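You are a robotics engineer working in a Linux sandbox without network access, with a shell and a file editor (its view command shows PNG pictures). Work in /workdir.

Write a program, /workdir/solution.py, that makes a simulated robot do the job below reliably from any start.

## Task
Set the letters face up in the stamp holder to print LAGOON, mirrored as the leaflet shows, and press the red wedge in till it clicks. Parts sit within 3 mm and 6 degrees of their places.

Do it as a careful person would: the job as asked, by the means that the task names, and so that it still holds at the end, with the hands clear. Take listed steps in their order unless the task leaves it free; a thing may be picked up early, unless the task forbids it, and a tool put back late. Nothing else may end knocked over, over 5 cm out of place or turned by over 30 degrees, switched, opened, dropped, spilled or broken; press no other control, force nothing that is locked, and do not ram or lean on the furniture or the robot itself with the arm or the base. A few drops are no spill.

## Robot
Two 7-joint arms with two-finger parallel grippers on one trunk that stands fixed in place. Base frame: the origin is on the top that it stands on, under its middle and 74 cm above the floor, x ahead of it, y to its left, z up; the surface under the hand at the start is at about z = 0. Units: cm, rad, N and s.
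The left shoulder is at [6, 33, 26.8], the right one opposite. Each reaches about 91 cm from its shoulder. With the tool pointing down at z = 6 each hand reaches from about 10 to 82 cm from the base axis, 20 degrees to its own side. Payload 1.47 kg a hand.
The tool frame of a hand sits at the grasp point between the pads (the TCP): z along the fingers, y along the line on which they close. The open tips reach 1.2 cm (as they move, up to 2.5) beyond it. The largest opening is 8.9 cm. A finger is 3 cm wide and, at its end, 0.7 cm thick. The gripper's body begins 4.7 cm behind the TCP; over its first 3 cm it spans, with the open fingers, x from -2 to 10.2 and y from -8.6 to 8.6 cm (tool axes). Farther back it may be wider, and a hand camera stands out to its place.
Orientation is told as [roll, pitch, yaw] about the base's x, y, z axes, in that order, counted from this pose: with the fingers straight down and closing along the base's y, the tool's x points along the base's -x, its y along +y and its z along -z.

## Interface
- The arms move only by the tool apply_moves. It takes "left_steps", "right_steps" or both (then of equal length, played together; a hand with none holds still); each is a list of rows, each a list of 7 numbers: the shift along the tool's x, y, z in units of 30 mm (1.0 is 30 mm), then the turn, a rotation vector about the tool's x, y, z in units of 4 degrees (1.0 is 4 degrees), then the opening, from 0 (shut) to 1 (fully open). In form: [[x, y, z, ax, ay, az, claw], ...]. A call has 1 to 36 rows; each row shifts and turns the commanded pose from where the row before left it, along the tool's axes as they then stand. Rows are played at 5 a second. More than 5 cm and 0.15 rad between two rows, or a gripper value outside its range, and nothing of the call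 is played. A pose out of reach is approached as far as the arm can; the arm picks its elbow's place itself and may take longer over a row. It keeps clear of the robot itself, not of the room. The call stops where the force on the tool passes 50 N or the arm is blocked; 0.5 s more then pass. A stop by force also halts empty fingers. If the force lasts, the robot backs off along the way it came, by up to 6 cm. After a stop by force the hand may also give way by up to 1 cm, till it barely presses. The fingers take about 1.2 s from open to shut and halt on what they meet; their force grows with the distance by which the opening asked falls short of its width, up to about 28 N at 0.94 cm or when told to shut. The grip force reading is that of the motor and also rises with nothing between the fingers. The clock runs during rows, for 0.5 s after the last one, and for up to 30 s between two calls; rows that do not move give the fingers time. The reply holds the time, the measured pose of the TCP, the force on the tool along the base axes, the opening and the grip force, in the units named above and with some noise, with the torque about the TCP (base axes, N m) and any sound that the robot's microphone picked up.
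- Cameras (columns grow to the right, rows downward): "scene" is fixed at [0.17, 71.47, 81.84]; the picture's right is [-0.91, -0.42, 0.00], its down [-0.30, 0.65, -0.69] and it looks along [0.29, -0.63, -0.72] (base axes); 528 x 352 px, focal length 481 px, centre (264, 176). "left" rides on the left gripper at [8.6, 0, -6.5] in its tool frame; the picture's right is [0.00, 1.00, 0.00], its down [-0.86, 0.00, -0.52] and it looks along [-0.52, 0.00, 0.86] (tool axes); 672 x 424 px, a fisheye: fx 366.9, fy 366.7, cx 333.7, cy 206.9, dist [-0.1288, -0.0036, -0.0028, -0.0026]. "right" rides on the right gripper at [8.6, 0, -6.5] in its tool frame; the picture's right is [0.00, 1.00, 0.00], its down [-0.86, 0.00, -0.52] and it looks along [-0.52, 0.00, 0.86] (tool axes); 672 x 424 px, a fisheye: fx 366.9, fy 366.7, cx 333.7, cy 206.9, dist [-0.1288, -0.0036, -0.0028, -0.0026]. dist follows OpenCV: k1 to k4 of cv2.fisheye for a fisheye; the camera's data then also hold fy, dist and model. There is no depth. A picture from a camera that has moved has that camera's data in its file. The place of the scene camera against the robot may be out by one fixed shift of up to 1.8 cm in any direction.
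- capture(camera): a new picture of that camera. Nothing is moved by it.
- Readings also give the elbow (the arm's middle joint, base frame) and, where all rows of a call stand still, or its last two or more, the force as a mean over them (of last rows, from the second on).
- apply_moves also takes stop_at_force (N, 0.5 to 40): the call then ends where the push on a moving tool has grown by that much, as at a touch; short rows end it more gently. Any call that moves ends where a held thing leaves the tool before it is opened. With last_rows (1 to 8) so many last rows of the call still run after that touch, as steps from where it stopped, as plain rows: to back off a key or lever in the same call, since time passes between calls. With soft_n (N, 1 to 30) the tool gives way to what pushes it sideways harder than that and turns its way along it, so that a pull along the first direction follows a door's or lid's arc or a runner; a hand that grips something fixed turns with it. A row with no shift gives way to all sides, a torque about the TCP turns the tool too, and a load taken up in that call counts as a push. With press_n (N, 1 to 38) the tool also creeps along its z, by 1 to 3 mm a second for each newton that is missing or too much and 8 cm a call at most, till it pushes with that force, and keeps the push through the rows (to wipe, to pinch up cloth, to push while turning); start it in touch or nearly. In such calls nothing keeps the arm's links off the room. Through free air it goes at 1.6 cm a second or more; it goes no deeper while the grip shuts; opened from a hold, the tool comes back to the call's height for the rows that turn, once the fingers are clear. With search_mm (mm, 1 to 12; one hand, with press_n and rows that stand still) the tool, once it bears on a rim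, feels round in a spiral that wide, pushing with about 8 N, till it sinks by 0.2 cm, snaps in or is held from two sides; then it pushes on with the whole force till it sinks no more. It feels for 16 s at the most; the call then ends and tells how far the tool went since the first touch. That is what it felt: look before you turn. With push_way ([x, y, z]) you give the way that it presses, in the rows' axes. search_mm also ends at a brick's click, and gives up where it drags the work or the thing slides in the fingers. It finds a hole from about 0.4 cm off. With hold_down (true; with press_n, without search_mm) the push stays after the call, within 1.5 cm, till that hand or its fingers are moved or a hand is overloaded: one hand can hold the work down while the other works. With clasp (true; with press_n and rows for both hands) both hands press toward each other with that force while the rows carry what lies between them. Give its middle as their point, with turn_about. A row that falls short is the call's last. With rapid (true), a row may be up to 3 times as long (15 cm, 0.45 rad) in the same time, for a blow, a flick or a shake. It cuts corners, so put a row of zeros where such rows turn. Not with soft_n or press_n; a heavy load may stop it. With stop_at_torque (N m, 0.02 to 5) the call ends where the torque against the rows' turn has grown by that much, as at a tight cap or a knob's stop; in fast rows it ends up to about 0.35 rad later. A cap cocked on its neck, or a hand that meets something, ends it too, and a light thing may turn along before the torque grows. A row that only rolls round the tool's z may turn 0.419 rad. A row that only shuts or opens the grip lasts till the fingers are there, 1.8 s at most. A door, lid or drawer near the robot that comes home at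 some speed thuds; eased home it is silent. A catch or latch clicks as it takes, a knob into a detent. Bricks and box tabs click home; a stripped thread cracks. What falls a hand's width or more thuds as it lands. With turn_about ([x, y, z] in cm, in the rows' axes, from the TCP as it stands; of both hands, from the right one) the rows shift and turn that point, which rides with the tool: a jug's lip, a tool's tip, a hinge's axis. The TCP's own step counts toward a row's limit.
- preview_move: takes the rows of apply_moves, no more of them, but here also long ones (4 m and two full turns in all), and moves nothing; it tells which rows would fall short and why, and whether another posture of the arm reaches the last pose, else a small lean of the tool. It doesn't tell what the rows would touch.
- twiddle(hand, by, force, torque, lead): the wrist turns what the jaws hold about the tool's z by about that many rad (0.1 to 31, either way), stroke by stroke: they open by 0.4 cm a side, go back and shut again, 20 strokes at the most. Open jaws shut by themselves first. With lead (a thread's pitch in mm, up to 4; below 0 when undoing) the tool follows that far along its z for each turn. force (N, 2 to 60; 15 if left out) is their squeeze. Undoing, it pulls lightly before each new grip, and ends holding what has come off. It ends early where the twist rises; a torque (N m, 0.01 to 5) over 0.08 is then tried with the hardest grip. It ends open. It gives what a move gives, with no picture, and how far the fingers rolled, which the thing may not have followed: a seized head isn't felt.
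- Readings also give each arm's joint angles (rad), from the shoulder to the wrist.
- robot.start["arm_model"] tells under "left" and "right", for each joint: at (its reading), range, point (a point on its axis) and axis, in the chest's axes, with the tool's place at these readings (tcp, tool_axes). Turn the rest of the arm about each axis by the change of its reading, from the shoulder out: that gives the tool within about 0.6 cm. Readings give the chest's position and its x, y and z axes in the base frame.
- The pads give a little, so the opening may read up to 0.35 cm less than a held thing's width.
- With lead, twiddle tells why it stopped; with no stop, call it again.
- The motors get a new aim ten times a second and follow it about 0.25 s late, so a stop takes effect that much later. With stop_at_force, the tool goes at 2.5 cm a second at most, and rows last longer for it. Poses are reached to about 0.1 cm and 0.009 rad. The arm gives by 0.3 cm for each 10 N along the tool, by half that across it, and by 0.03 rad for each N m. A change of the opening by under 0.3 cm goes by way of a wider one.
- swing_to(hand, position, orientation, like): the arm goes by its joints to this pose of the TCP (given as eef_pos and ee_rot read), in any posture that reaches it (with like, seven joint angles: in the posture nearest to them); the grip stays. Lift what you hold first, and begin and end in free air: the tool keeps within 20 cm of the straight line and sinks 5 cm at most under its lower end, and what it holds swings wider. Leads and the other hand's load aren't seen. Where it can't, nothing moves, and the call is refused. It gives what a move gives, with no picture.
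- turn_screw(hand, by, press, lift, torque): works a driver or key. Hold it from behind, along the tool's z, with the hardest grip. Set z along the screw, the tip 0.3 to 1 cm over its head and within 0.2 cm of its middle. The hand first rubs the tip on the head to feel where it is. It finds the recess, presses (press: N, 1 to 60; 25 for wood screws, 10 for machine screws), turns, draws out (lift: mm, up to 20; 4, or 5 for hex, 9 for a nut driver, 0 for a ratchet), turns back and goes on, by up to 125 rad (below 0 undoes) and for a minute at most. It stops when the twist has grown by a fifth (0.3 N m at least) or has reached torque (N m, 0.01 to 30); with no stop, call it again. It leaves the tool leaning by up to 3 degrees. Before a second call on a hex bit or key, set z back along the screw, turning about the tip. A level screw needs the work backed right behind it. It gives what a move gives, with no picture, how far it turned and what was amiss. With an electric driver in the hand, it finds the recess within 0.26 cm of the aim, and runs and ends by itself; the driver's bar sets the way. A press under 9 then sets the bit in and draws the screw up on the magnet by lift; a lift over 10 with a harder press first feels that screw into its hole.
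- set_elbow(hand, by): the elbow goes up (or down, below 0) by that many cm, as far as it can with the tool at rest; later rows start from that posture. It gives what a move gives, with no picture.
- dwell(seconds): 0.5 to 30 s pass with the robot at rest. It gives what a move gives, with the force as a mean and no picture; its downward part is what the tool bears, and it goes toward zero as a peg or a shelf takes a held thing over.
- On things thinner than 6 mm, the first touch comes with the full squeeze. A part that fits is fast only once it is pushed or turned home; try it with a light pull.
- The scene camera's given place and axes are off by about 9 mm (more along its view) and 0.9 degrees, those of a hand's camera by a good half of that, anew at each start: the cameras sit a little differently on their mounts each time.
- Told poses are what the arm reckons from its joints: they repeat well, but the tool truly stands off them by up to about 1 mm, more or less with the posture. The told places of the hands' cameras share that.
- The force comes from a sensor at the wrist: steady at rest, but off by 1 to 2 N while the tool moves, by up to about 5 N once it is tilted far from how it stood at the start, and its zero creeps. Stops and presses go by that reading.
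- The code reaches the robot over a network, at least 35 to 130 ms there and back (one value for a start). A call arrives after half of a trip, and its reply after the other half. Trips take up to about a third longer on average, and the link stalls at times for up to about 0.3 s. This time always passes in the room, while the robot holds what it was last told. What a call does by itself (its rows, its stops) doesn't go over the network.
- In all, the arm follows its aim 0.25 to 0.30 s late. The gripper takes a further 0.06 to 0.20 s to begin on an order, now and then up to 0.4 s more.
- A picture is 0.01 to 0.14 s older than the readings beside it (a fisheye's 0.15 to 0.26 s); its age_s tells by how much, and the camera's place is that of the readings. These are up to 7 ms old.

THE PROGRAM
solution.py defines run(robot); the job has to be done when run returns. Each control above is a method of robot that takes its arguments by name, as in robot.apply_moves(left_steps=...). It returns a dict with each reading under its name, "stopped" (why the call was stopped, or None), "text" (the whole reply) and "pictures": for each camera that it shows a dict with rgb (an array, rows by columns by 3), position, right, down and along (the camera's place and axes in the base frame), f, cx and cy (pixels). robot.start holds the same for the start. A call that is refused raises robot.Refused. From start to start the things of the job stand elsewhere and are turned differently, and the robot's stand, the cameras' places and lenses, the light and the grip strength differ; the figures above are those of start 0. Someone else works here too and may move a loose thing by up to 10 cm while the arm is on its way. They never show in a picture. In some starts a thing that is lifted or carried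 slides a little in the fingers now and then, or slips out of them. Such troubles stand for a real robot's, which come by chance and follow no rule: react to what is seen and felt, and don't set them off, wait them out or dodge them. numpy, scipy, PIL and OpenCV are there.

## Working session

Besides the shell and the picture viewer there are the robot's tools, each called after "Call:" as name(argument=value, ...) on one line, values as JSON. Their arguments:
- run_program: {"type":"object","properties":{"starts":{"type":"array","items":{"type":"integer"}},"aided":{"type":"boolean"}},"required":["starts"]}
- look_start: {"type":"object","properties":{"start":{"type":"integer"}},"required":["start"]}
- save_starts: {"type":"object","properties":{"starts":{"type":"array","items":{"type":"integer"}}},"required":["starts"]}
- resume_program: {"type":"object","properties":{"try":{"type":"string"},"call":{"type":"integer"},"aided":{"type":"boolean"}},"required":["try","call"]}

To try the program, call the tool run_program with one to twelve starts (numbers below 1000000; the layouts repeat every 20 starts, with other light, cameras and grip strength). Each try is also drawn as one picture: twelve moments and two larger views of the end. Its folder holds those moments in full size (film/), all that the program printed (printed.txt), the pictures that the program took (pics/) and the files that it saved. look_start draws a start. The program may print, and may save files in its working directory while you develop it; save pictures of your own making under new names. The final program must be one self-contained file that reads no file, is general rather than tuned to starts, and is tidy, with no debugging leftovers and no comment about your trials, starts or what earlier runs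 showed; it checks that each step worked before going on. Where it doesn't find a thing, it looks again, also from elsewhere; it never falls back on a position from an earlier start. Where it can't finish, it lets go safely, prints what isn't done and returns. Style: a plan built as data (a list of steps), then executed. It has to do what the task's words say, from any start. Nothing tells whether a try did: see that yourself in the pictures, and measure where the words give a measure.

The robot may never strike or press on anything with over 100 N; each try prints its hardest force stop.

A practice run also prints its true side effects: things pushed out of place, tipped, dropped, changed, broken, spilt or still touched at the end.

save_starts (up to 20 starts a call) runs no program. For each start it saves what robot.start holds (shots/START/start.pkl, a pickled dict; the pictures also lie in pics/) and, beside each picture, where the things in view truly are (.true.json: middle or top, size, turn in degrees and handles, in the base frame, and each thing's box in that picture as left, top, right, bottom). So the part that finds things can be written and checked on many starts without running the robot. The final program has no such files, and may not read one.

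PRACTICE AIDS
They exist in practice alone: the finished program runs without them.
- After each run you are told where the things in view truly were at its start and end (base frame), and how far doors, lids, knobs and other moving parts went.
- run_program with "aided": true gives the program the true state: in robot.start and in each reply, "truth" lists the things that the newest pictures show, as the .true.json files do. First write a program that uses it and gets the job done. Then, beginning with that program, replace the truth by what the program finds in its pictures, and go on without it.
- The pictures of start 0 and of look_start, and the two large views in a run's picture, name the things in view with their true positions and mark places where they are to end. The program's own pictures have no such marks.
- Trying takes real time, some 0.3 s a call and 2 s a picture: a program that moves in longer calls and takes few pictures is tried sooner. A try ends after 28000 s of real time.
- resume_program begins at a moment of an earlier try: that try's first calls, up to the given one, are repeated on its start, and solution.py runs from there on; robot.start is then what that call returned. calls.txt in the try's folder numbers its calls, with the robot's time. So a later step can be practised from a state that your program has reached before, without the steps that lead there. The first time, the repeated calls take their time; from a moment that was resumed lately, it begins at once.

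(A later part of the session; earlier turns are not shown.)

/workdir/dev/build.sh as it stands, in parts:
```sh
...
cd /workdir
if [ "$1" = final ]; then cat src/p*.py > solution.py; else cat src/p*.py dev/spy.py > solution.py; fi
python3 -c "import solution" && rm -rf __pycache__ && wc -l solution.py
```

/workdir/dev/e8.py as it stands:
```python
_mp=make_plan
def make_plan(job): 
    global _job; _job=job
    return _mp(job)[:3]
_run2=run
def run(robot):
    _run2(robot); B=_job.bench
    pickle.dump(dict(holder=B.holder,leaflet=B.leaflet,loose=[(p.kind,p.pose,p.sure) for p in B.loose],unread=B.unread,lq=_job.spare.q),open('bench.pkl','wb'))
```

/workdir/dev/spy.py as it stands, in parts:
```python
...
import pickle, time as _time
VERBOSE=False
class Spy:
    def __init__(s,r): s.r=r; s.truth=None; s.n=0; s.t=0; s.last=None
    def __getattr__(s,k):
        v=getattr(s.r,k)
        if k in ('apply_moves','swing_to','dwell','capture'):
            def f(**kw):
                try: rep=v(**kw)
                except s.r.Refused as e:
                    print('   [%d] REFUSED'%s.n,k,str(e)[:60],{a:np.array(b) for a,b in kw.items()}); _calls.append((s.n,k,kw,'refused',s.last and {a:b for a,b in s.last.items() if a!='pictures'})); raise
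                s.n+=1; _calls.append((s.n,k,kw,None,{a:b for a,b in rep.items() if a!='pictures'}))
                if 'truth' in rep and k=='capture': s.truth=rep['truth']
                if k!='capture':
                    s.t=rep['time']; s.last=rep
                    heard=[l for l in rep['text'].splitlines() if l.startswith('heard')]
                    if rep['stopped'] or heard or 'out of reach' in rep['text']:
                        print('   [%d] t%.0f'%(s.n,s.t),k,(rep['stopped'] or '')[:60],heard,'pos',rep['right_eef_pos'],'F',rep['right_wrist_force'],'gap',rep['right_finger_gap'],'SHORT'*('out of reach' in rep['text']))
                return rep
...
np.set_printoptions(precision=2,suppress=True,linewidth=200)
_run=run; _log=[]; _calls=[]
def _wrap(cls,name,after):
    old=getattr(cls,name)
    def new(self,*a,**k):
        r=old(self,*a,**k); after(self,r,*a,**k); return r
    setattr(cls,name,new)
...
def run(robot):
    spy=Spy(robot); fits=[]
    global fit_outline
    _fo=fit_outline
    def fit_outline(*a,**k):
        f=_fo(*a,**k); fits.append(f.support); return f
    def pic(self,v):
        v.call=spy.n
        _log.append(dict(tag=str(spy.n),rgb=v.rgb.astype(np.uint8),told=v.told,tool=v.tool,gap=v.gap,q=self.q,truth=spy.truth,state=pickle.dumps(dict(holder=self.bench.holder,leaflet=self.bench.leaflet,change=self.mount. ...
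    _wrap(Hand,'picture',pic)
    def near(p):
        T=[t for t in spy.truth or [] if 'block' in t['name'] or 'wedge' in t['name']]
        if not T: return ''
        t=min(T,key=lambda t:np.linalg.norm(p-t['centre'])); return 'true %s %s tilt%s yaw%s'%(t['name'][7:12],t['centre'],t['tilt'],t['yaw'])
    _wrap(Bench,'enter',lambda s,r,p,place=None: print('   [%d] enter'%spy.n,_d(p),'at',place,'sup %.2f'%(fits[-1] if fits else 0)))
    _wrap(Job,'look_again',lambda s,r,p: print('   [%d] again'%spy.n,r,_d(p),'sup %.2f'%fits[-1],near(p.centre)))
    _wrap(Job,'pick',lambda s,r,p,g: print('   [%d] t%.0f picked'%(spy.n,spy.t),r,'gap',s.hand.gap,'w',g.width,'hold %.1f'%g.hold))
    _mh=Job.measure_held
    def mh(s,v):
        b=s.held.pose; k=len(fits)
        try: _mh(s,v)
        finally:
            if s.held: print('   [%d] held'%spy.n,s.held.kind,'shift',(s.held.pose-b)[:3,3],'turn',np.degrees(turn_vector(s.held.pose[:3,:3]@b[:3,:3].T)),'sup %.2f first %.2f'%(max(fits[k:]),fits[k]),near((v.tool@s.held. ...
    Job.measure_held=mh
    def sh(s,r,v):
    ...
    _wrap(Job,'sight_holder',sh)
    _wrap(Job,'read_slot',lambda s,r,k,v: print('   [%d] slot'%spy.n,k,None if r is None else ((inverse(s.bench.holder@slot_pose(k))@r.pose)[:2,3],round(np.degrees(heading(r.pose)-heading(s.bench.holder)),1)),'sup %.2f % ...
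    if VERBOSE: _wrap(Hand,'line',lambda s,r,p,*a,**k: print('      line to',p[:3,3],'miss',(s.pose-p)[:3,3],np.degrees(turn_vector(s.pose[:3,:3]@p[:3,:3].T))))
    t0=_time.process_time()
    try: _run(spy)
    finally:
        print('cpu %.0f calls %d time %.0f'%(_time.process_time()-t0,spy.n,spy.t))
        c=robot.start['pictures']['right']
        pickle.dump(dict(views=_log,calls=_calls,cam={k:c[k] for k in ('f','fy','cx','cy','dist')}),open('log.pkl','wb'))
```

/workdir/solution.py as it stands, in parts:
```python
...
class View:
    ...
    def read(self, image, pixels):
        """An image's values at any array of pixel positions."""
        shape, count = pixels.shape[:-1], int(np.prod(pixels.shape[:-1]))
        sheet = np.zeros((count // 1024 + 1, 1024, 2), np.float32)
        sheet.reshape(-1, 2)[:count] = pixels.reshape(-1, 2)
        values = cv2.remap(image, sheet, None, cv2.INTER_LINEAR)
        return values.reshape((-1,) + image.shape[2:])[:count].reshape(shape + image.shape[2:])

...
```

```bash
cd /workdir; python3 - <<'E'
p='dev/spy.py'; s=open(p).read()
s=s.replace("VERBOSE=False\n","""VERBOSE=False
import builtins as _b
_dbg=None
def print(*a,**k):
    global _dbg
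    if _dbg is None: _dbg=open('debug.txt','w')
    _b.print(*a,**k,file=_dbg,flush=True)
    if str(a[0]).startswith(('Trouble','Not done','While','cpu','LAGOON')): _b.print(*a,**k)
""")
s=s.replace("{a:np.array(b) for a,b in kw.items()}","np.array(kw.get('position',0)),np.array(kw.get('like',0))")
s=s.replace("""    _wrap(Hand,'picture',pic)
""","""    _wrap(Hand,'picture',pic)
    def mark(name,what):
        old=globals()[name]
        def new(views,place,*a,**k):
            r=old(views,place,*a,**k); _reads.append((name,[v.call for v in views],place,what(a),None if r is None or name=='odd_places' else (r.kind,r.pose,r.sure),spy.n)); return r
        globals()[name]=new
    mark('read_upright',lambda a:None); mark('read_block',lambda a:a[0]); mark('odd_places',lambda a:None)
""").replace("_log=[]; _calls=[]","_log=[]; _calls=[]; _reads=[]").replace("calls=_calls,","calls=_calls,reads=_reads,")
open(p,'w').write(s)
E
cat src/p*.py dev/spy.py dev/e8.py > solution.py
```

```text
(no output)
```

Call:
run_program(starts=[10,11,12,13,14,15,16,17,18,19,26,28], aided=true)

```text
start 10: the program ran to its end; ended at 72 s after 53 calls; force stops 0; side effects: none; picture: runs/017_start10/film.png
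truly, at the start (base frame, cm): letter l block middle [44.9, -16.6, 2.4], turned 124.0 degrees; letter a block middle [38.8, -9.3, 2.4], turned 57.0 degrees; letter g block middle [43.0, 7.7, 2.4], turned -75.0 degrees; letter o block middle [49.1, -50.7, 2.4], turned -15.0 degrees; letter o block middle [26.6, 6.3, 2.4], turned 140.0 degrees; letter n block middle [47.1, -41.2, 2.4], turned -111.0 degrees; red locking wedge middle [46.7, -12.3, 2.3], turned -76.0 degrees; letter e block middle [39.3, 4.0, 2.4], turned -90.0 degrees; stamp holder middle [36.8, -22.0, 2.6], turned -90.0 degrees; stamp project board middle [36.8, -22.0, 1.0], turned -90.0 degrees; letter m block middle [29.3, -4.5, 2.4], turned -90.0 degrees; letter stamp leaflet middle [62.2, -20.3, 13.3], turned -93.0 degrees; letter c block middle [33.8, -47.0, 2.4], turned -90.0 degrees
truly, at the end (base frame, cm): letter l block middle [44.9, -16.6, 2.4], turned 124.0 degrees; letter a block middle [38.8, -9.3, 2.4], turned 57.0 degrees; letter g block middle [43.0, 7.7, 2.4], turned -75.0 degrees; letter o block middle [49.1, -50.7, 2.4], turned -15.0 degrees; letter o block middle [26.6, 6.3, 2.4], turned 140.0 degrees; letter n block middle [47.1, -41.2, 2.4], turned -111.0 degrees; red locking wedge middle [46.7, -12.3, 2.3], turned -76.0 degrees; stamp holder middle [36.8, -22.0, 2.6], turned -90.0 degrees; stamp project board middle [36.8, -22.0, 1.0], turned -90.0 degrees; letter stamp leaflet middle [62.2, -20.3, 13.3], turned -93.0 degrees; letter m block middle [29.3, -4.5, 2.4], turned -90.0 degrees; letter e block middle [39.3, 4.0, 2.4], turned -90.0 degrees; letter c block middle [33.8, -47.0, 2.4], turned -90.0 degrees
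LAGOON is set and the wedge has clicked.
cpu 10 calls 53 time 72

start 11: the program ran to its end; ended at 119 s after 85 calls; force stops 0; side effects: none; picture: runs/017_start11/film.png
truly, at the start (base frame, cm): letter l block middle [21.4, 4.1, 2.4], turned -3.0 degrees; letter a block middle [16.1, -4.7, 1.2], turned 51.0 degrees; letter g block middle [39.6, 6.0, 2.4], turned 169.0 degrees; letter o block middle [38.0, -56.9, 1.3], turned 124.0 degrees; letter o block middle [19.0, -23.1, 2.4], turned -171.0 degrees; letter n block middle [33.0, -56.9, 1.0], turned 78.0 degrees; red locking wedge middle [20.2, -17.2, 2.3], turned 49.0 degrees; letter e block middle [34.3, 4.0, 2.4], turned -90.0 degrees; letter stamp leaflet middle [57.0, -18.8, 13.3], turned -92.0 degrees; letter m block middle [24.3, -4.5, 2.4], turned -90.0 degrees; stamp holder middle [31.8, -22.0, 2.6], turned -90.0 degrees; stamp project board middle [31.8, -22.0, 1.0], turned -90.0 degrees; letter c block middle [28.8, -47.0, 2.4], turned -90.0 degrees
truly, at the end (base frame, cm): letter l block middle [21.4, 4.1, 2.4], turned -3.0 degrees; letter a block middle [16.1, -4.7, 1.2], turned 51.0 degrees; letter g block middle [39.6, 6.0, 2.4], turned 169.0 degrees; letter o block middle [38.0, -56.9, 1.3], turned 124.0 degrees; letter o block middle [19.0, -23.1, 2.4], turned -171.0 degrees; letter n block middle [33.0, -56.9, 1.0], turned 78.0 degrees; red locking wedge middle [20.2, -17.2, 2.3], turned 49.0 degrees; stamp holder middle [31.8, -22.0, 2.6], turned -90.0 degrees; stamp project board middle [31.8, -22.0, 1.0], turned -90.0 degrees; letter m block middle [24.3, -4.5, 2.4], turned -90.0 degrees; letter e block middle [34.3, 4.0, 2.4], turned -90.0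 degrees; letter c block middle [28.8, -47.0, 2.4], turned -90.0 degrees; letter stamp leaflet middle [57.0, -18.8, 13.3], turned -92.0 degrees
LAGOON is set and the wedge has clicked.
cpu 16 calls 85 time 118

start 12: the program ran to its end; ended at 80 s after 55 calls; force stops 0; side effects: none; picture: runs/017_start12/film.png
truly, at the start (base frame, cm): letter l block middle [19.8, 0.8, 2.4], turned 160.0 degrees; letter a block middle [41.1, -12.3, 2.4], turned -87.0 degrees; letter g block middle [38.4, -4.7, 2.4], turned -68.0 degrees; letter o block middle [44.6, -24.8, 2.4], turned -11.0 degrees; letter o block middle [31.0, -0.2, 2.4], turned 174.0 degrees; letter n block middle [44.4, -19.2, 2.4], turned -157.0 degrees; red locking wedge middle [41.8, -32.8, 2.3], turned -135.0 degrees; letter e block middle [34.3, 9.0, 2.4], turned -90.0 degrees; letter c block middle [28.8, -42.0, 2.4], turned -90.0 degrees; letter m block middle [24.3, 0.5, 2.4], turned -90.0 degrees; letter stamp leaflet middle [57.6, -15.9, 13.3], turned -90.0 degrees; stamp holder middle [31.8, -17.0, 2.6], turned -90.0 degrees; stamp project board middle [31.8, -17.0, 1.0], turned -90.0 degrees
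truly, at the end (base frame, cm): letter l block middle [19.8, 0.8, 2.4], turned 160.0 degrees; letter a block middle [41.1, -12.3, 2.4], turned -87.0 degrees; letter g block middle [38.4, -4.7, 2.4], turned -68.0 degrees; letter o block middle [44.6, -24.8, 2.4], turned -11.0 degrees; letter o block middle [31.0, -0.2, 2.4], turned 174.0 degrees; letter n block middle [44.4, -19.2, 2.4], turned -157.0 degrees; red locking wedge middle [41.8, -32.8, 2.3], turned -135.0 degrees; letter c block middle [28.8, -42.0, 2.4], turned -90.0 degrees; stamp holder middle [31.8, -17.0, 2.6], turned -90.0 degrees; stamp project board middle [31.8, -17.0, 1.0], turned -90.0 degrees; letter stamp leaflet middle [57.6, -15.9, 13.3], turned -90.0 degrees; letter m block middle [24.3, 0.5, 2.4], turned -90.0 degrees; letter e block middle [34.3, 9.0, 2.4], turned -90.0 degrees
LAGOON is set and the wedge has clicked.
cpu 10 calls 55 time 80

start 13: the program ran to its end; ended at 72 s after 54 calls; force stops 0; side effects: none; picture: runs/017_start13/film.png
truly, at the start (base frame, cm): letter l block middle [38.8, 5.3, 2.4], turned -7.0 degrees; letter a block middle [47.3, -37.2, 2.4], turned -170.0 degrees; letter g block middle [39.8, 23.6, 2.4], turned -43.0 degrees; letter o block middle [35.4, -20.9, 2.4], turned -177.0 degrees; letter o block middle [48.4, 1.3, 2.4], turned 97.0 degrees; letter n block middle [40.5, -34.9, 2.4], turned 180.0 degrees; red locking wedge middle [21.9, -26.4, 0.7], turned -157.0 degrees; letter c block middle [33.8, -32.0, 2.4], turned -90.0 degrees; stamp holder middle [36.8, -7.0, 2.6], turned -90.0 degrees; letter stamp leaflet middle [61.6, -6.6, 13.3], turned -89.0 degrees; letter e block middle [39.3, 19.0, 2.4], turned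 -90.0 degrees; letter m block middle [29.3, 10.5, 2.4], turned -90.0 degrees; stamp project board middle [36.8, -7.0, 1.0], turned -90.0 degrees
truly, at the end (base frame, cm): letter l block middle [38.8, 5.3, 2.4], turned -7.0 degrees; letter a block middle [47.3, -37.2, 2.4], turned -170.0 degrees; letter g block middle [39.8, 23.6, 2.4], turned -43.0 degrees; letter o block middle [35.4, -20.9, 2.4], turned -177.0 degrees; letter o block middle [48.4, 1.3, 2.4], turned 97.0 degrees; letter n block middle [40.5, -34.9, 2.4], turned 180.0 degrees; red locking wedge middle [21.9, -26.4, 0.7], turned -157.0 degrees; letter c block middle [33.8, -32.0, 2.4], turned -90.0 degrees; stamp holder middle [36.8, -7.0, 2.6], turned -90.0 degrees; stamp project board middle [36.8, -7.0, 1.0], turned -90.0 degrees; letter m block middle [29.3, 10.5, 2.4], turned -90.0 degrees; letter stamp leaflet middle [61.6, -6.6, 13.3], turned -89.0 degrees
LAGOON is set and the wedge has clicked.
cpu 10 calls 53 time 72

start 14: the program ran to its end; ended at 97 s after 71 calls; force stops 0; side effects: none; picture: runs/017_start14/film.png
truly, at the start (base frame, cm): letter l block middle [16.4, -5.8, 2.4], turned 105.0 degrees; letter a block middle [41.5, -40.1, 1.1], turned 17.0 degrees; letter g block middle [31.2, 5.8, 2.4], turned 45.0 degrees; letter o block middle [31.0, -18.8, 2.4], turned -99.0 degrees; letter o block middle [32.6, -7.4, 2.4], turned -143.0 degrees; letter n block middle [38.9, 1.5, 2.4], turned 177.0 degrees; red locking wedge middle [20.6, -1.5, 2.3], turned -59.0 degrees; letter stamp leaflet middle [52.3, -6.6, 13.3], turned -91.0 degrees; letter e block middle [29.3, 19.0, 2.4], turned -90.0 degrees; stamp holder middle [26.8, -7.0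, 2.6], turned -90.0 degrees; letter c block middle [23.8, -32.0, 2.4], turned -90.0 degrees; stamp project board middle [26.8, -7.0, 1.0], turned -90.0 degrees; letter m block middle [19.3, 10.5, 2.4], turned -90.0 degrees
truly, at the end (base frame, cm): letter l block middle [16.4, -5.8, 2.4], turned 105.0 degrees; letter a block middle [41.5, -40.1, 1.1], turned 17.0 degrees; letter g block middle [31.2, 5.8, 2.4], turned 45.0 degrees; letter o block middle [31.0, -18.8, 2.4], turned -99.0 degrees; letter o block middle [32.6, -7.4, 2.4], turned -143.0 degrees; letter n block middle [38.9, 1.5, 2.4], turned 177.0 degrees; red locking wedge middle [20.6, -1.5, 2.3], turned -59.0 degrees; stamp holder middle [26.8, -7.0, 2.6], turned -90.0 degrees; stamp project board middle [26.8, -7.0, 1.0], turned -90.0 degrees; letter m block middle [19.3, 10.5, 2.4], turned -90.0 degrees; letter e block middle [29.3, 19.0, 2.4], turned -90.0 degrees; letter c block middle [23.8, -32.0, 2.4], turned -90.0 degrees; letter stamp leaflet middle [52.3, -6.6, 13.3], turned -91.0 degrees
LAGOON is set and the wedge has clicked.
cpu 14 calls 71 time 97

start 15: the program ran to its end; ended at 76 s after 53 calls; force stops 0; side effects: none; picture: runs/017_start15/film.png
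truly, at the start (base frame, cm): letter l block middle [37.3, -1.9, 2.4], turned -88.0 degrees; letter a block middle [34.7, 4.9, 2.4], turned 80.0 degrees; letter g block middle [33.1, -14.8, 2.4], turned -8.0 degrees; letter o block middle [21.3, -4.1, 2.4], turned 60.0 degrees; letter o block middle [15.8, -3.9, 2.4], turned -112.0 degrees; letter n block middle [36.1, -40.2, 1.2], turned 81.0 degrees; red locking wedge middle [32.8, 22.3, 2.3], turned 110.0 degrees; letter stamp leaflet middle [52.9, -10.1, 13.3], turned -92.0 degrees; letter e block middle [29.3, 19.0, 2.4], turned -90.0 degrees; letter c block middle [23.8, -32.0, 2.4], turned -90.0 degrees; letter m block middle [19.3, 10.5, 2.4], turned -90.0 degrees; stamp holder middle [26.8, -7.0, 2.6], turned -90.0 degrees; stamp project board middle [26.8, -7.0, 1.0], turned -90.0 degrees
truly, at the end (base frame, cm): letter l block middle [37.3, -1.9, 2.4], turned -88.0 degrees; letter a block middle [34.7, 4.9, 2.4], turned 80.0 degrees; letter g block middle [33.1, -14.8, 2.4], turned -8.0 degrees; letter o block middle [21.3, -4.1, 2.4], turned 60.0 degrees; letter o block middle [15.8, -3.9, 2.4], turned -112.0 degrees; letter n block middle [36.1, -40.2, 1.2], turned 81.0 degrees; red locking wedge middle [32.8, 22.3, 2.3], turned 110.0 degrees; letter e block middle [29.3, 19.0, 2.4], turned -90.0 degrees; letter m block middle [19.3, 10.5, 2.4], turned -90.0 degrees; stamp holder middle [26.8, -7.0, 2.6], turned -90.0 degrees; stamp project board middle [26.8, -7.0, 1.0], turned -90.0 degrees; letter stamp leaflet middle [52.9, -10.1, 13.3], turned -92.0 degrees
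LAGOON is set and the wedge has clicked.
cpu 10 calls 53 time 76

start 16: the program ran to its end; ended at 76 s after 58 calls; force stops 0; side effects: none; picture: runs/017_start16/film.png
truly, at the start (base frame, cm): letter l block middle [17.3, -6.6, 2.4], turned 26.0 degrees; letter a block middle [17.5, -31.5, 2.4], turned -8.0 degrees; letter g block middle [36.7, 5.3, 2.4], turned -127.0 degrees; letter o block middle [37.8, -26.8, 2.4], turned 33.0 degrees; letter o block middle [17.5, 18.0, 2.4], turned -56.0 degrees; letter n block middle [33.8, -15.5, 2.4], turned -142.0 degrees; red locking wedge middle [24.8, 23.2, 2.3], turned -173.0 degrees; letter stamp leaflet middle [51.1, -10.7, 13.3], turned -90.0 degrees; stamp holder middle [26.8, -7.0, 2.6], turned -90.0 degrees; stamp project board middle [26.8, -7.0, 1.0], turned -90.0 degrees; letter e block middle [29.3, 19.0, 2.4], turned -90.0 degrees; folded teal t-shirt middle [39.5, 85.5, 3.1], turned -89.0 degrees; letter m block middle [19.3, 10.5, 2.4], turned -90.0 degrees; folded teal t-shirt middle [39.8, 86.0, 1.0], turned -91.0 degrees; letter c block middle [23.8, -32.0, 2.4], turned -90.0 degrees
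truly, at the end (base frame, cm): letter l block middle [17.3, -6.6, 2.4], turned 26.0 degrees; letter a block middle [17.5, -31.5, 2.4], turned -8.0 degrees; letter g block middle [36.7, 5.3, 2.4], turned -127.0 degrees; letter o block middle [37.8, -26.8, 2.4], turned 33.0 degrees; letter o block middle [17.5, 18.0, 2.4], turned -56.0 degrees; letter n block middle [33.8, -15.5, 2.4], turned -142.0 degrees; red locking wedge middle [24.8, 23.2, 2.3], turned -173.0 degrees; letter e block middle [29.3, 19.0, 2.4], turned -90.0 degrees; letter m block middle [19.3, 10.5, 2.4], turned -90.0 degrees; stamp holder middle [26.8, -7.0, 2.6], turned -90.0 degrees; stamp project board middle [26.8, -7.0, 1.0], turned -90.0 degrees; letter stamp leaflet middle [51.1, -10.7, 13.3], turned -90.0 degrees
LAGOON is set and the wedge has clicked.
cpu 10 calls 54 time 76

start 17: the program ran to its end; ended at 80 s after 57 calls; force stops 0; side effects: none; picture: runs/017_start17/film.png
truly, at the start (base frame, cm): letter l block middle [14.6, -12.5, 2.4], turned -165.0 degrees; letter a block middle [37.2, -5.7, 2.4], turned -134.0 degrees; letter g block middle [35.1, -34.6, 2.4], turned 81.0 degrees; letter o block middle [38.3, -12.3, 2.4], turned 10.0 degrees; letter o block middle [29.6, 13.7, 2.4], turned -144.0 degrees; letter n block middle [14.8, -6.5, 2.4], turned 131.0 degrees; red locking wedge middle [10.9, 5.7, 0.7], turned -1.0 degrees; letter stamp leaflet middle [51.9, -13.3, 13.3], turned -92.0 degrees; letter e block middle [29.3, 9.0, 2.4], turned -90.0 degrees; letter c block middle [23.8, -42.0, 2.4], turned -90.0 degrees; stamp holder middle [26.8, -17.0, 2.6], turned -90.0 degrees; stamp project board middle [26.8, -17.0, 1.0],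 turned -90.0 degrees; letter m block middle [19.3, 0.5, 2.4], turned -90.0 degrees
truly, at the end (base frame, cm): letter l block middle [14.6, -12.5, 2.4], turned -165.0 degrees; letter a block middle [37.2, -5.7, 2.4], turned -134.0 degrees; letter g block middle [35.1, -34.6, 2.4], turned 81.0 degrees; letter o block middle [38.3, -12.3, 2.4], turned 10.0 degrees; letter o block middle [29.6, 13.7, 2.4], turned -144.0 degrees; letter n block middle [14.8, -6.5, 2.4], turned 131.0 degrees; red locking wedge middle [10.9, 5.7, 0.7], turned -1.0 degrees; letter m block middle [19.3, 0.5, 2.4], turned -90.0 degrees; letter e block middle [29.3, 9.0, 2.4], turned -90.0 degrees; stamp holder middle [26.8, -17.0, 2.6], turned -90.0 degrees; stamp project board middle [26.8, -17.0, 1.0], turned -90.0 degrees; letter stamp leaflet middle [51.9, -13.3, 13.3], turned -92.0 degrees
LAGOON is set and the wedge has clicked.
cpu 10 calls 57 time 80

start 18: the program ran to its end; ended at 102 s after 74 calls; force stops 0; side effects: none; picture: runs/017_start18/film.png
truly, at the start (base frame, cm): letter l block middle [21.9, 7.6, 1.2], turned -152.0 degrees; letter a block middle [26.9, -0.5, 2.4], turned 149.0 degrees; letter g block middle [40.0, 25.1, 2.0], turned 35.0 degrees; letter o block middle [39.1, -23.5, 2.4], turned -10.0 degrees; letter o block middle [42.4, 7.4, 2.4], turned -22.0 degrees; letter n block middle [21.4, -14.2, 1.0], turned 65.0 degrees; red locking wedge middle [47.0, -14.7, 2.3], turned -21.0 degrees; letter e block middle [39.3, 19.0, 2.4], turned -90.0 degrees; stamp holder middle [36.8, -7.0, 2.6], turned -90.0 degrees; stamp project board middle [36.8, -7.0, 1.0], turned -90.0 degrees; letter m block middle [29.3, 10.5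, 2.4], turned -90.0 degrees; letter stamp leaflet middle [62.8, -7.0, 13.3], turned -90.0 degrees; letter c block middle [33.8, -32.0, 2.4], turned -90.0 degrees
truly, at the end (base frame, cm): letter l block middle [21.9, 7.6, 1.2], turned -152.0 degrees; letter a block middle [26.9, -0.5, 2.4], turned 149.0 degrees; letter g block middle [40.0, 25.1, 2.0], turned 35.0 degrees; letter o block middle [39.1, -23.5, 2.4], turned -10.0 degrees; letter o block middle [42.4, 7.4, 2.4], turned -22.0 degrees; letter n block middle [21.4, -14.2, 1.0], turned 65.0 degrees; red locking wedge middle [47.0, -14.7, 2.3], turned -21.0 degrees; letter e block middle [39.3, 19.0, 2.4], turned -90.0 degrees; letter m block middle [29.3, 10.5, 2.4], turned -90.0 degrees; stamp holder middle [36.8, -7.0, 2.6], turned -90.0 degrees; stamp project board middle [36.8, -7.0, 1.0], turned -90.0 degrees; letter stamp leaflet middle [62.8, -7.0, 13.3], turned -90.0 degrees
LAGOON is set and the wedge has clicked.
cpu 14 calls 74 time 102

start 19: the program ran to its end; ended at 107 s after 69 calls; force stops 0; side effects: none; picture: runs/017_start19/film.png
truly, at the start (base frame, cm): letter l block middle [41.1, 3.6, 2.4], turned -132.0 degrees; letter a block middle [23.7, -19.8, 2.4], turned -36.0 degrees; letter g block middle [44.0, -28.8, 2.4], turned 44.0 degrees; letter o block middle [46.6, -12.6, 1.4], turned -102.0 degrees; letter o block middle [44.4, 8.5, 2.4], turned 162.0 degrees; letter n block middle [26.1, -32.4, 2.4], turned -66.0 degrees; red locking wedge middle [33.5, -44.6, 1.1], turned 89.0 degrees; letter c block middle [28.8, -37.0, 2.4], turned -90.0 degrees; letter stamp leaflet middle [57.8, -12.0, 13.3], turned -90.0 degrees; letter e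 block middle [34.3, 14.0, 2.4], turned -90.0 degrees; stamp holder middle [31.8, -12.0, 2.6], turned -90.0 degrees; stamp project board middle [31.8, -12.0, 1.0], turned -90.0 degrees; letter m block middle [24.3, 5.5, 2.4], turned -90.0 degrees
truly, at the end (base frame, cm): letter l block middle [41.1, 3.6, 2.4], turned -132.0 degrees; letter a block middle [23.7, -19.8, 2.4], turned -36.0 degrees; letter g block middle [44.0, -28.8, 2.4], turned 44.0 degrees; letter o block middle [46.6, -12.6, 1.4], turned -102.0 degrees; letter o block middle [44.4, 8.5, 2.4], turned 162.0 degrees; letter n block middle [26.1, -32.4, 2.4], turned -66.0 degrees; red locking wedge middle [33.5, -44.6, 1.1], turned 89.0 degrees; letter c block middle [28.8, -37.0, 2.4], turned -90.0 degrees; stamp holder middle [31.8, -12.0, 2.6], turned -90.0 degrees; stamp project board middle [31.8, -12.0, 1.0], turned -90.0 degrees; letter stamp leaflet middle [57.8, -12.0, 13.3], turned -90.0 degrees
LAGOON is set and the wedge has clicked.
cpu 14 calls 69 time 106

start 26: the program ran to its end; ended at 331 s after 189 calls; force stops 0; side effects: none; picture: runs/017_start26/film.png
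truly, at the start (base frame, cm): letter l block middle [25.4, -3.4, 2.4], turned -160.0 degrees; letter a block middle [32.3, -45.7, 1.1], turned -1.0 degrees; letter g block middle [22.6, -19.1, 2.4], turned 6.0 degrees; letter o block middle [17.1, -31.1, 1.7], turned 76.0 degrees; letter o block middle [29.6, 2.7, 2.4], turned -37.0 degrees; letter n block middle [31.3, -27.7, 2.4], turned -170.0 degrees; red locking wedge middle [38.0, -18.2, 2.3], turned 89.0 degrees; letter stamp leaflet middle [56.4, -7.6, 13.3], turned -90.0 degrees; letter e block middle [34.3, 14.0, 2.4], turned -90.0 degrees; stamp holder middle [31.8, -12.0, 2.6], turned -90.0 degrees; letter m block middle [24.3, 5.5, 2.4], turned -90.0 degrees; stamp project board middle [31.8, -12.0, 1.0], turned -90.0 degrees
truly, at the end (base frame, cm): letter l block middle [25.4, -3.4, 2.4], turned -160.0 degrees; letter a block middle [32.3, -45.7, 1.1], turned -1.0 degrees; letter g block middle [22.6, -19.1, 2.4], turned 6.0 degrees; letter o block middle [17.1, -31.1, 1.7], turned 76.0 degrees; letter o block middle [29.6, 2.7, 2.4], turned -37.0 degrees; letter n block middle [31.3, -27.7, 2.4], turned -170.0 degrees; red locking wedge middle [38.0, -18.2, 2.3], turned 89.0 degrees; letter c block middle [28.8, -37.0, 2.4], turned -90.0 degrees; stamp holder middle [31.8, -12.0, 2.6], turned -90.0 degrees; stamp project board middle [31.8, -12.0, 1.0], turned -90.0 degrees; letter m block middle [24.3, 5.5, 2.4], turned -90.0 degrees; letter stamp leaflet middle [56.4, -7.6, 13.3], turned -90.0 degrees; letter e block middle [34.3, 14.0, 2.4], turned -90.0 degrees
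Trouble at 'find the pieces': not in sight: O
LAGOON is set and the wedge has clicked.
cpu 79 calls 188 time 331

start 28: the program ran to its end; ended at 117 s after 84 calls; force stops 0; side effects: none; picture: runs/017_start28/film.png
truly, at the start (base frame, cm): letter l block middle [41.3, 6.2, 2.4], turned -56.0 degrees; letter a block middle [39.1, -21.4, 2.4], turned -113.0 degrees; letter g block middle [15.2, 12.2, 1.4], turned 72.0 degrees; letter o block middle [40.5, -39.4, 2.4], turned 60.0 degrees; letter o block middle [46.7, -5.0, 1.4], turned -80.0 degrees; letter n block middle [43.1, -14.6, 2.4], turned -20.0 degrees; red locking wedge middle [38.5, -45.7, 1.1], turned -22.0 degrees; letter e block middle [34.3, 14.0, 2.4], turned -90.0 degrees; letter m block middle [24.3, 5.5, 2.4], turned -90.0 degrees; stamp holder middle [31.8, -12.0, 2.6], turned -90.0 degrees; stamp project board middle [31.8, -12.0, 1.0], turned -90.0 degrees; letter stamp leaflet middle [57.8, -12.0, 13.3], turned -90.0 degrees; letter c block middle [28.8, -37.0, 2.4], turned -90.0 degrees
truly, at the end (base frame, cm): letter l block middle [41.3, 6.2, 2.4], turned -56.0 degrees; letter a block middle [39.1, -21.4, 2.4], turned -113.0 degrees; letter g block middle [15.2, 12.2, 1.4], turned 72.0 degrees; letter o block middle [40.5, -39.4, 2.4], turned 60.0 degrees; letter o block middle [46.7, -5.0, 1.4], turned -80.0 degrees; letter n block middle [43.1, -14.6, 2.4], turned -20.0 degrees; red locking wedge middle [38.5, -45.7, 1.1], turned -22.0 degrees; letter c block middle [28.8, -37.0, 2.4], turned -90.0 degrees; stamp holder middle [31.8, -12.0, 2.6], turned -90.0 degrees; stamp project board middle [31.8, -12.0, 1.0], turned -90.0 degrees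; letter stamp leaflet middle [57.8, -12.0, 13.3], turned -90.0 degrees
LAGOON is set and the wedge has clicked.
cpu 17 calls 84 time 117
```

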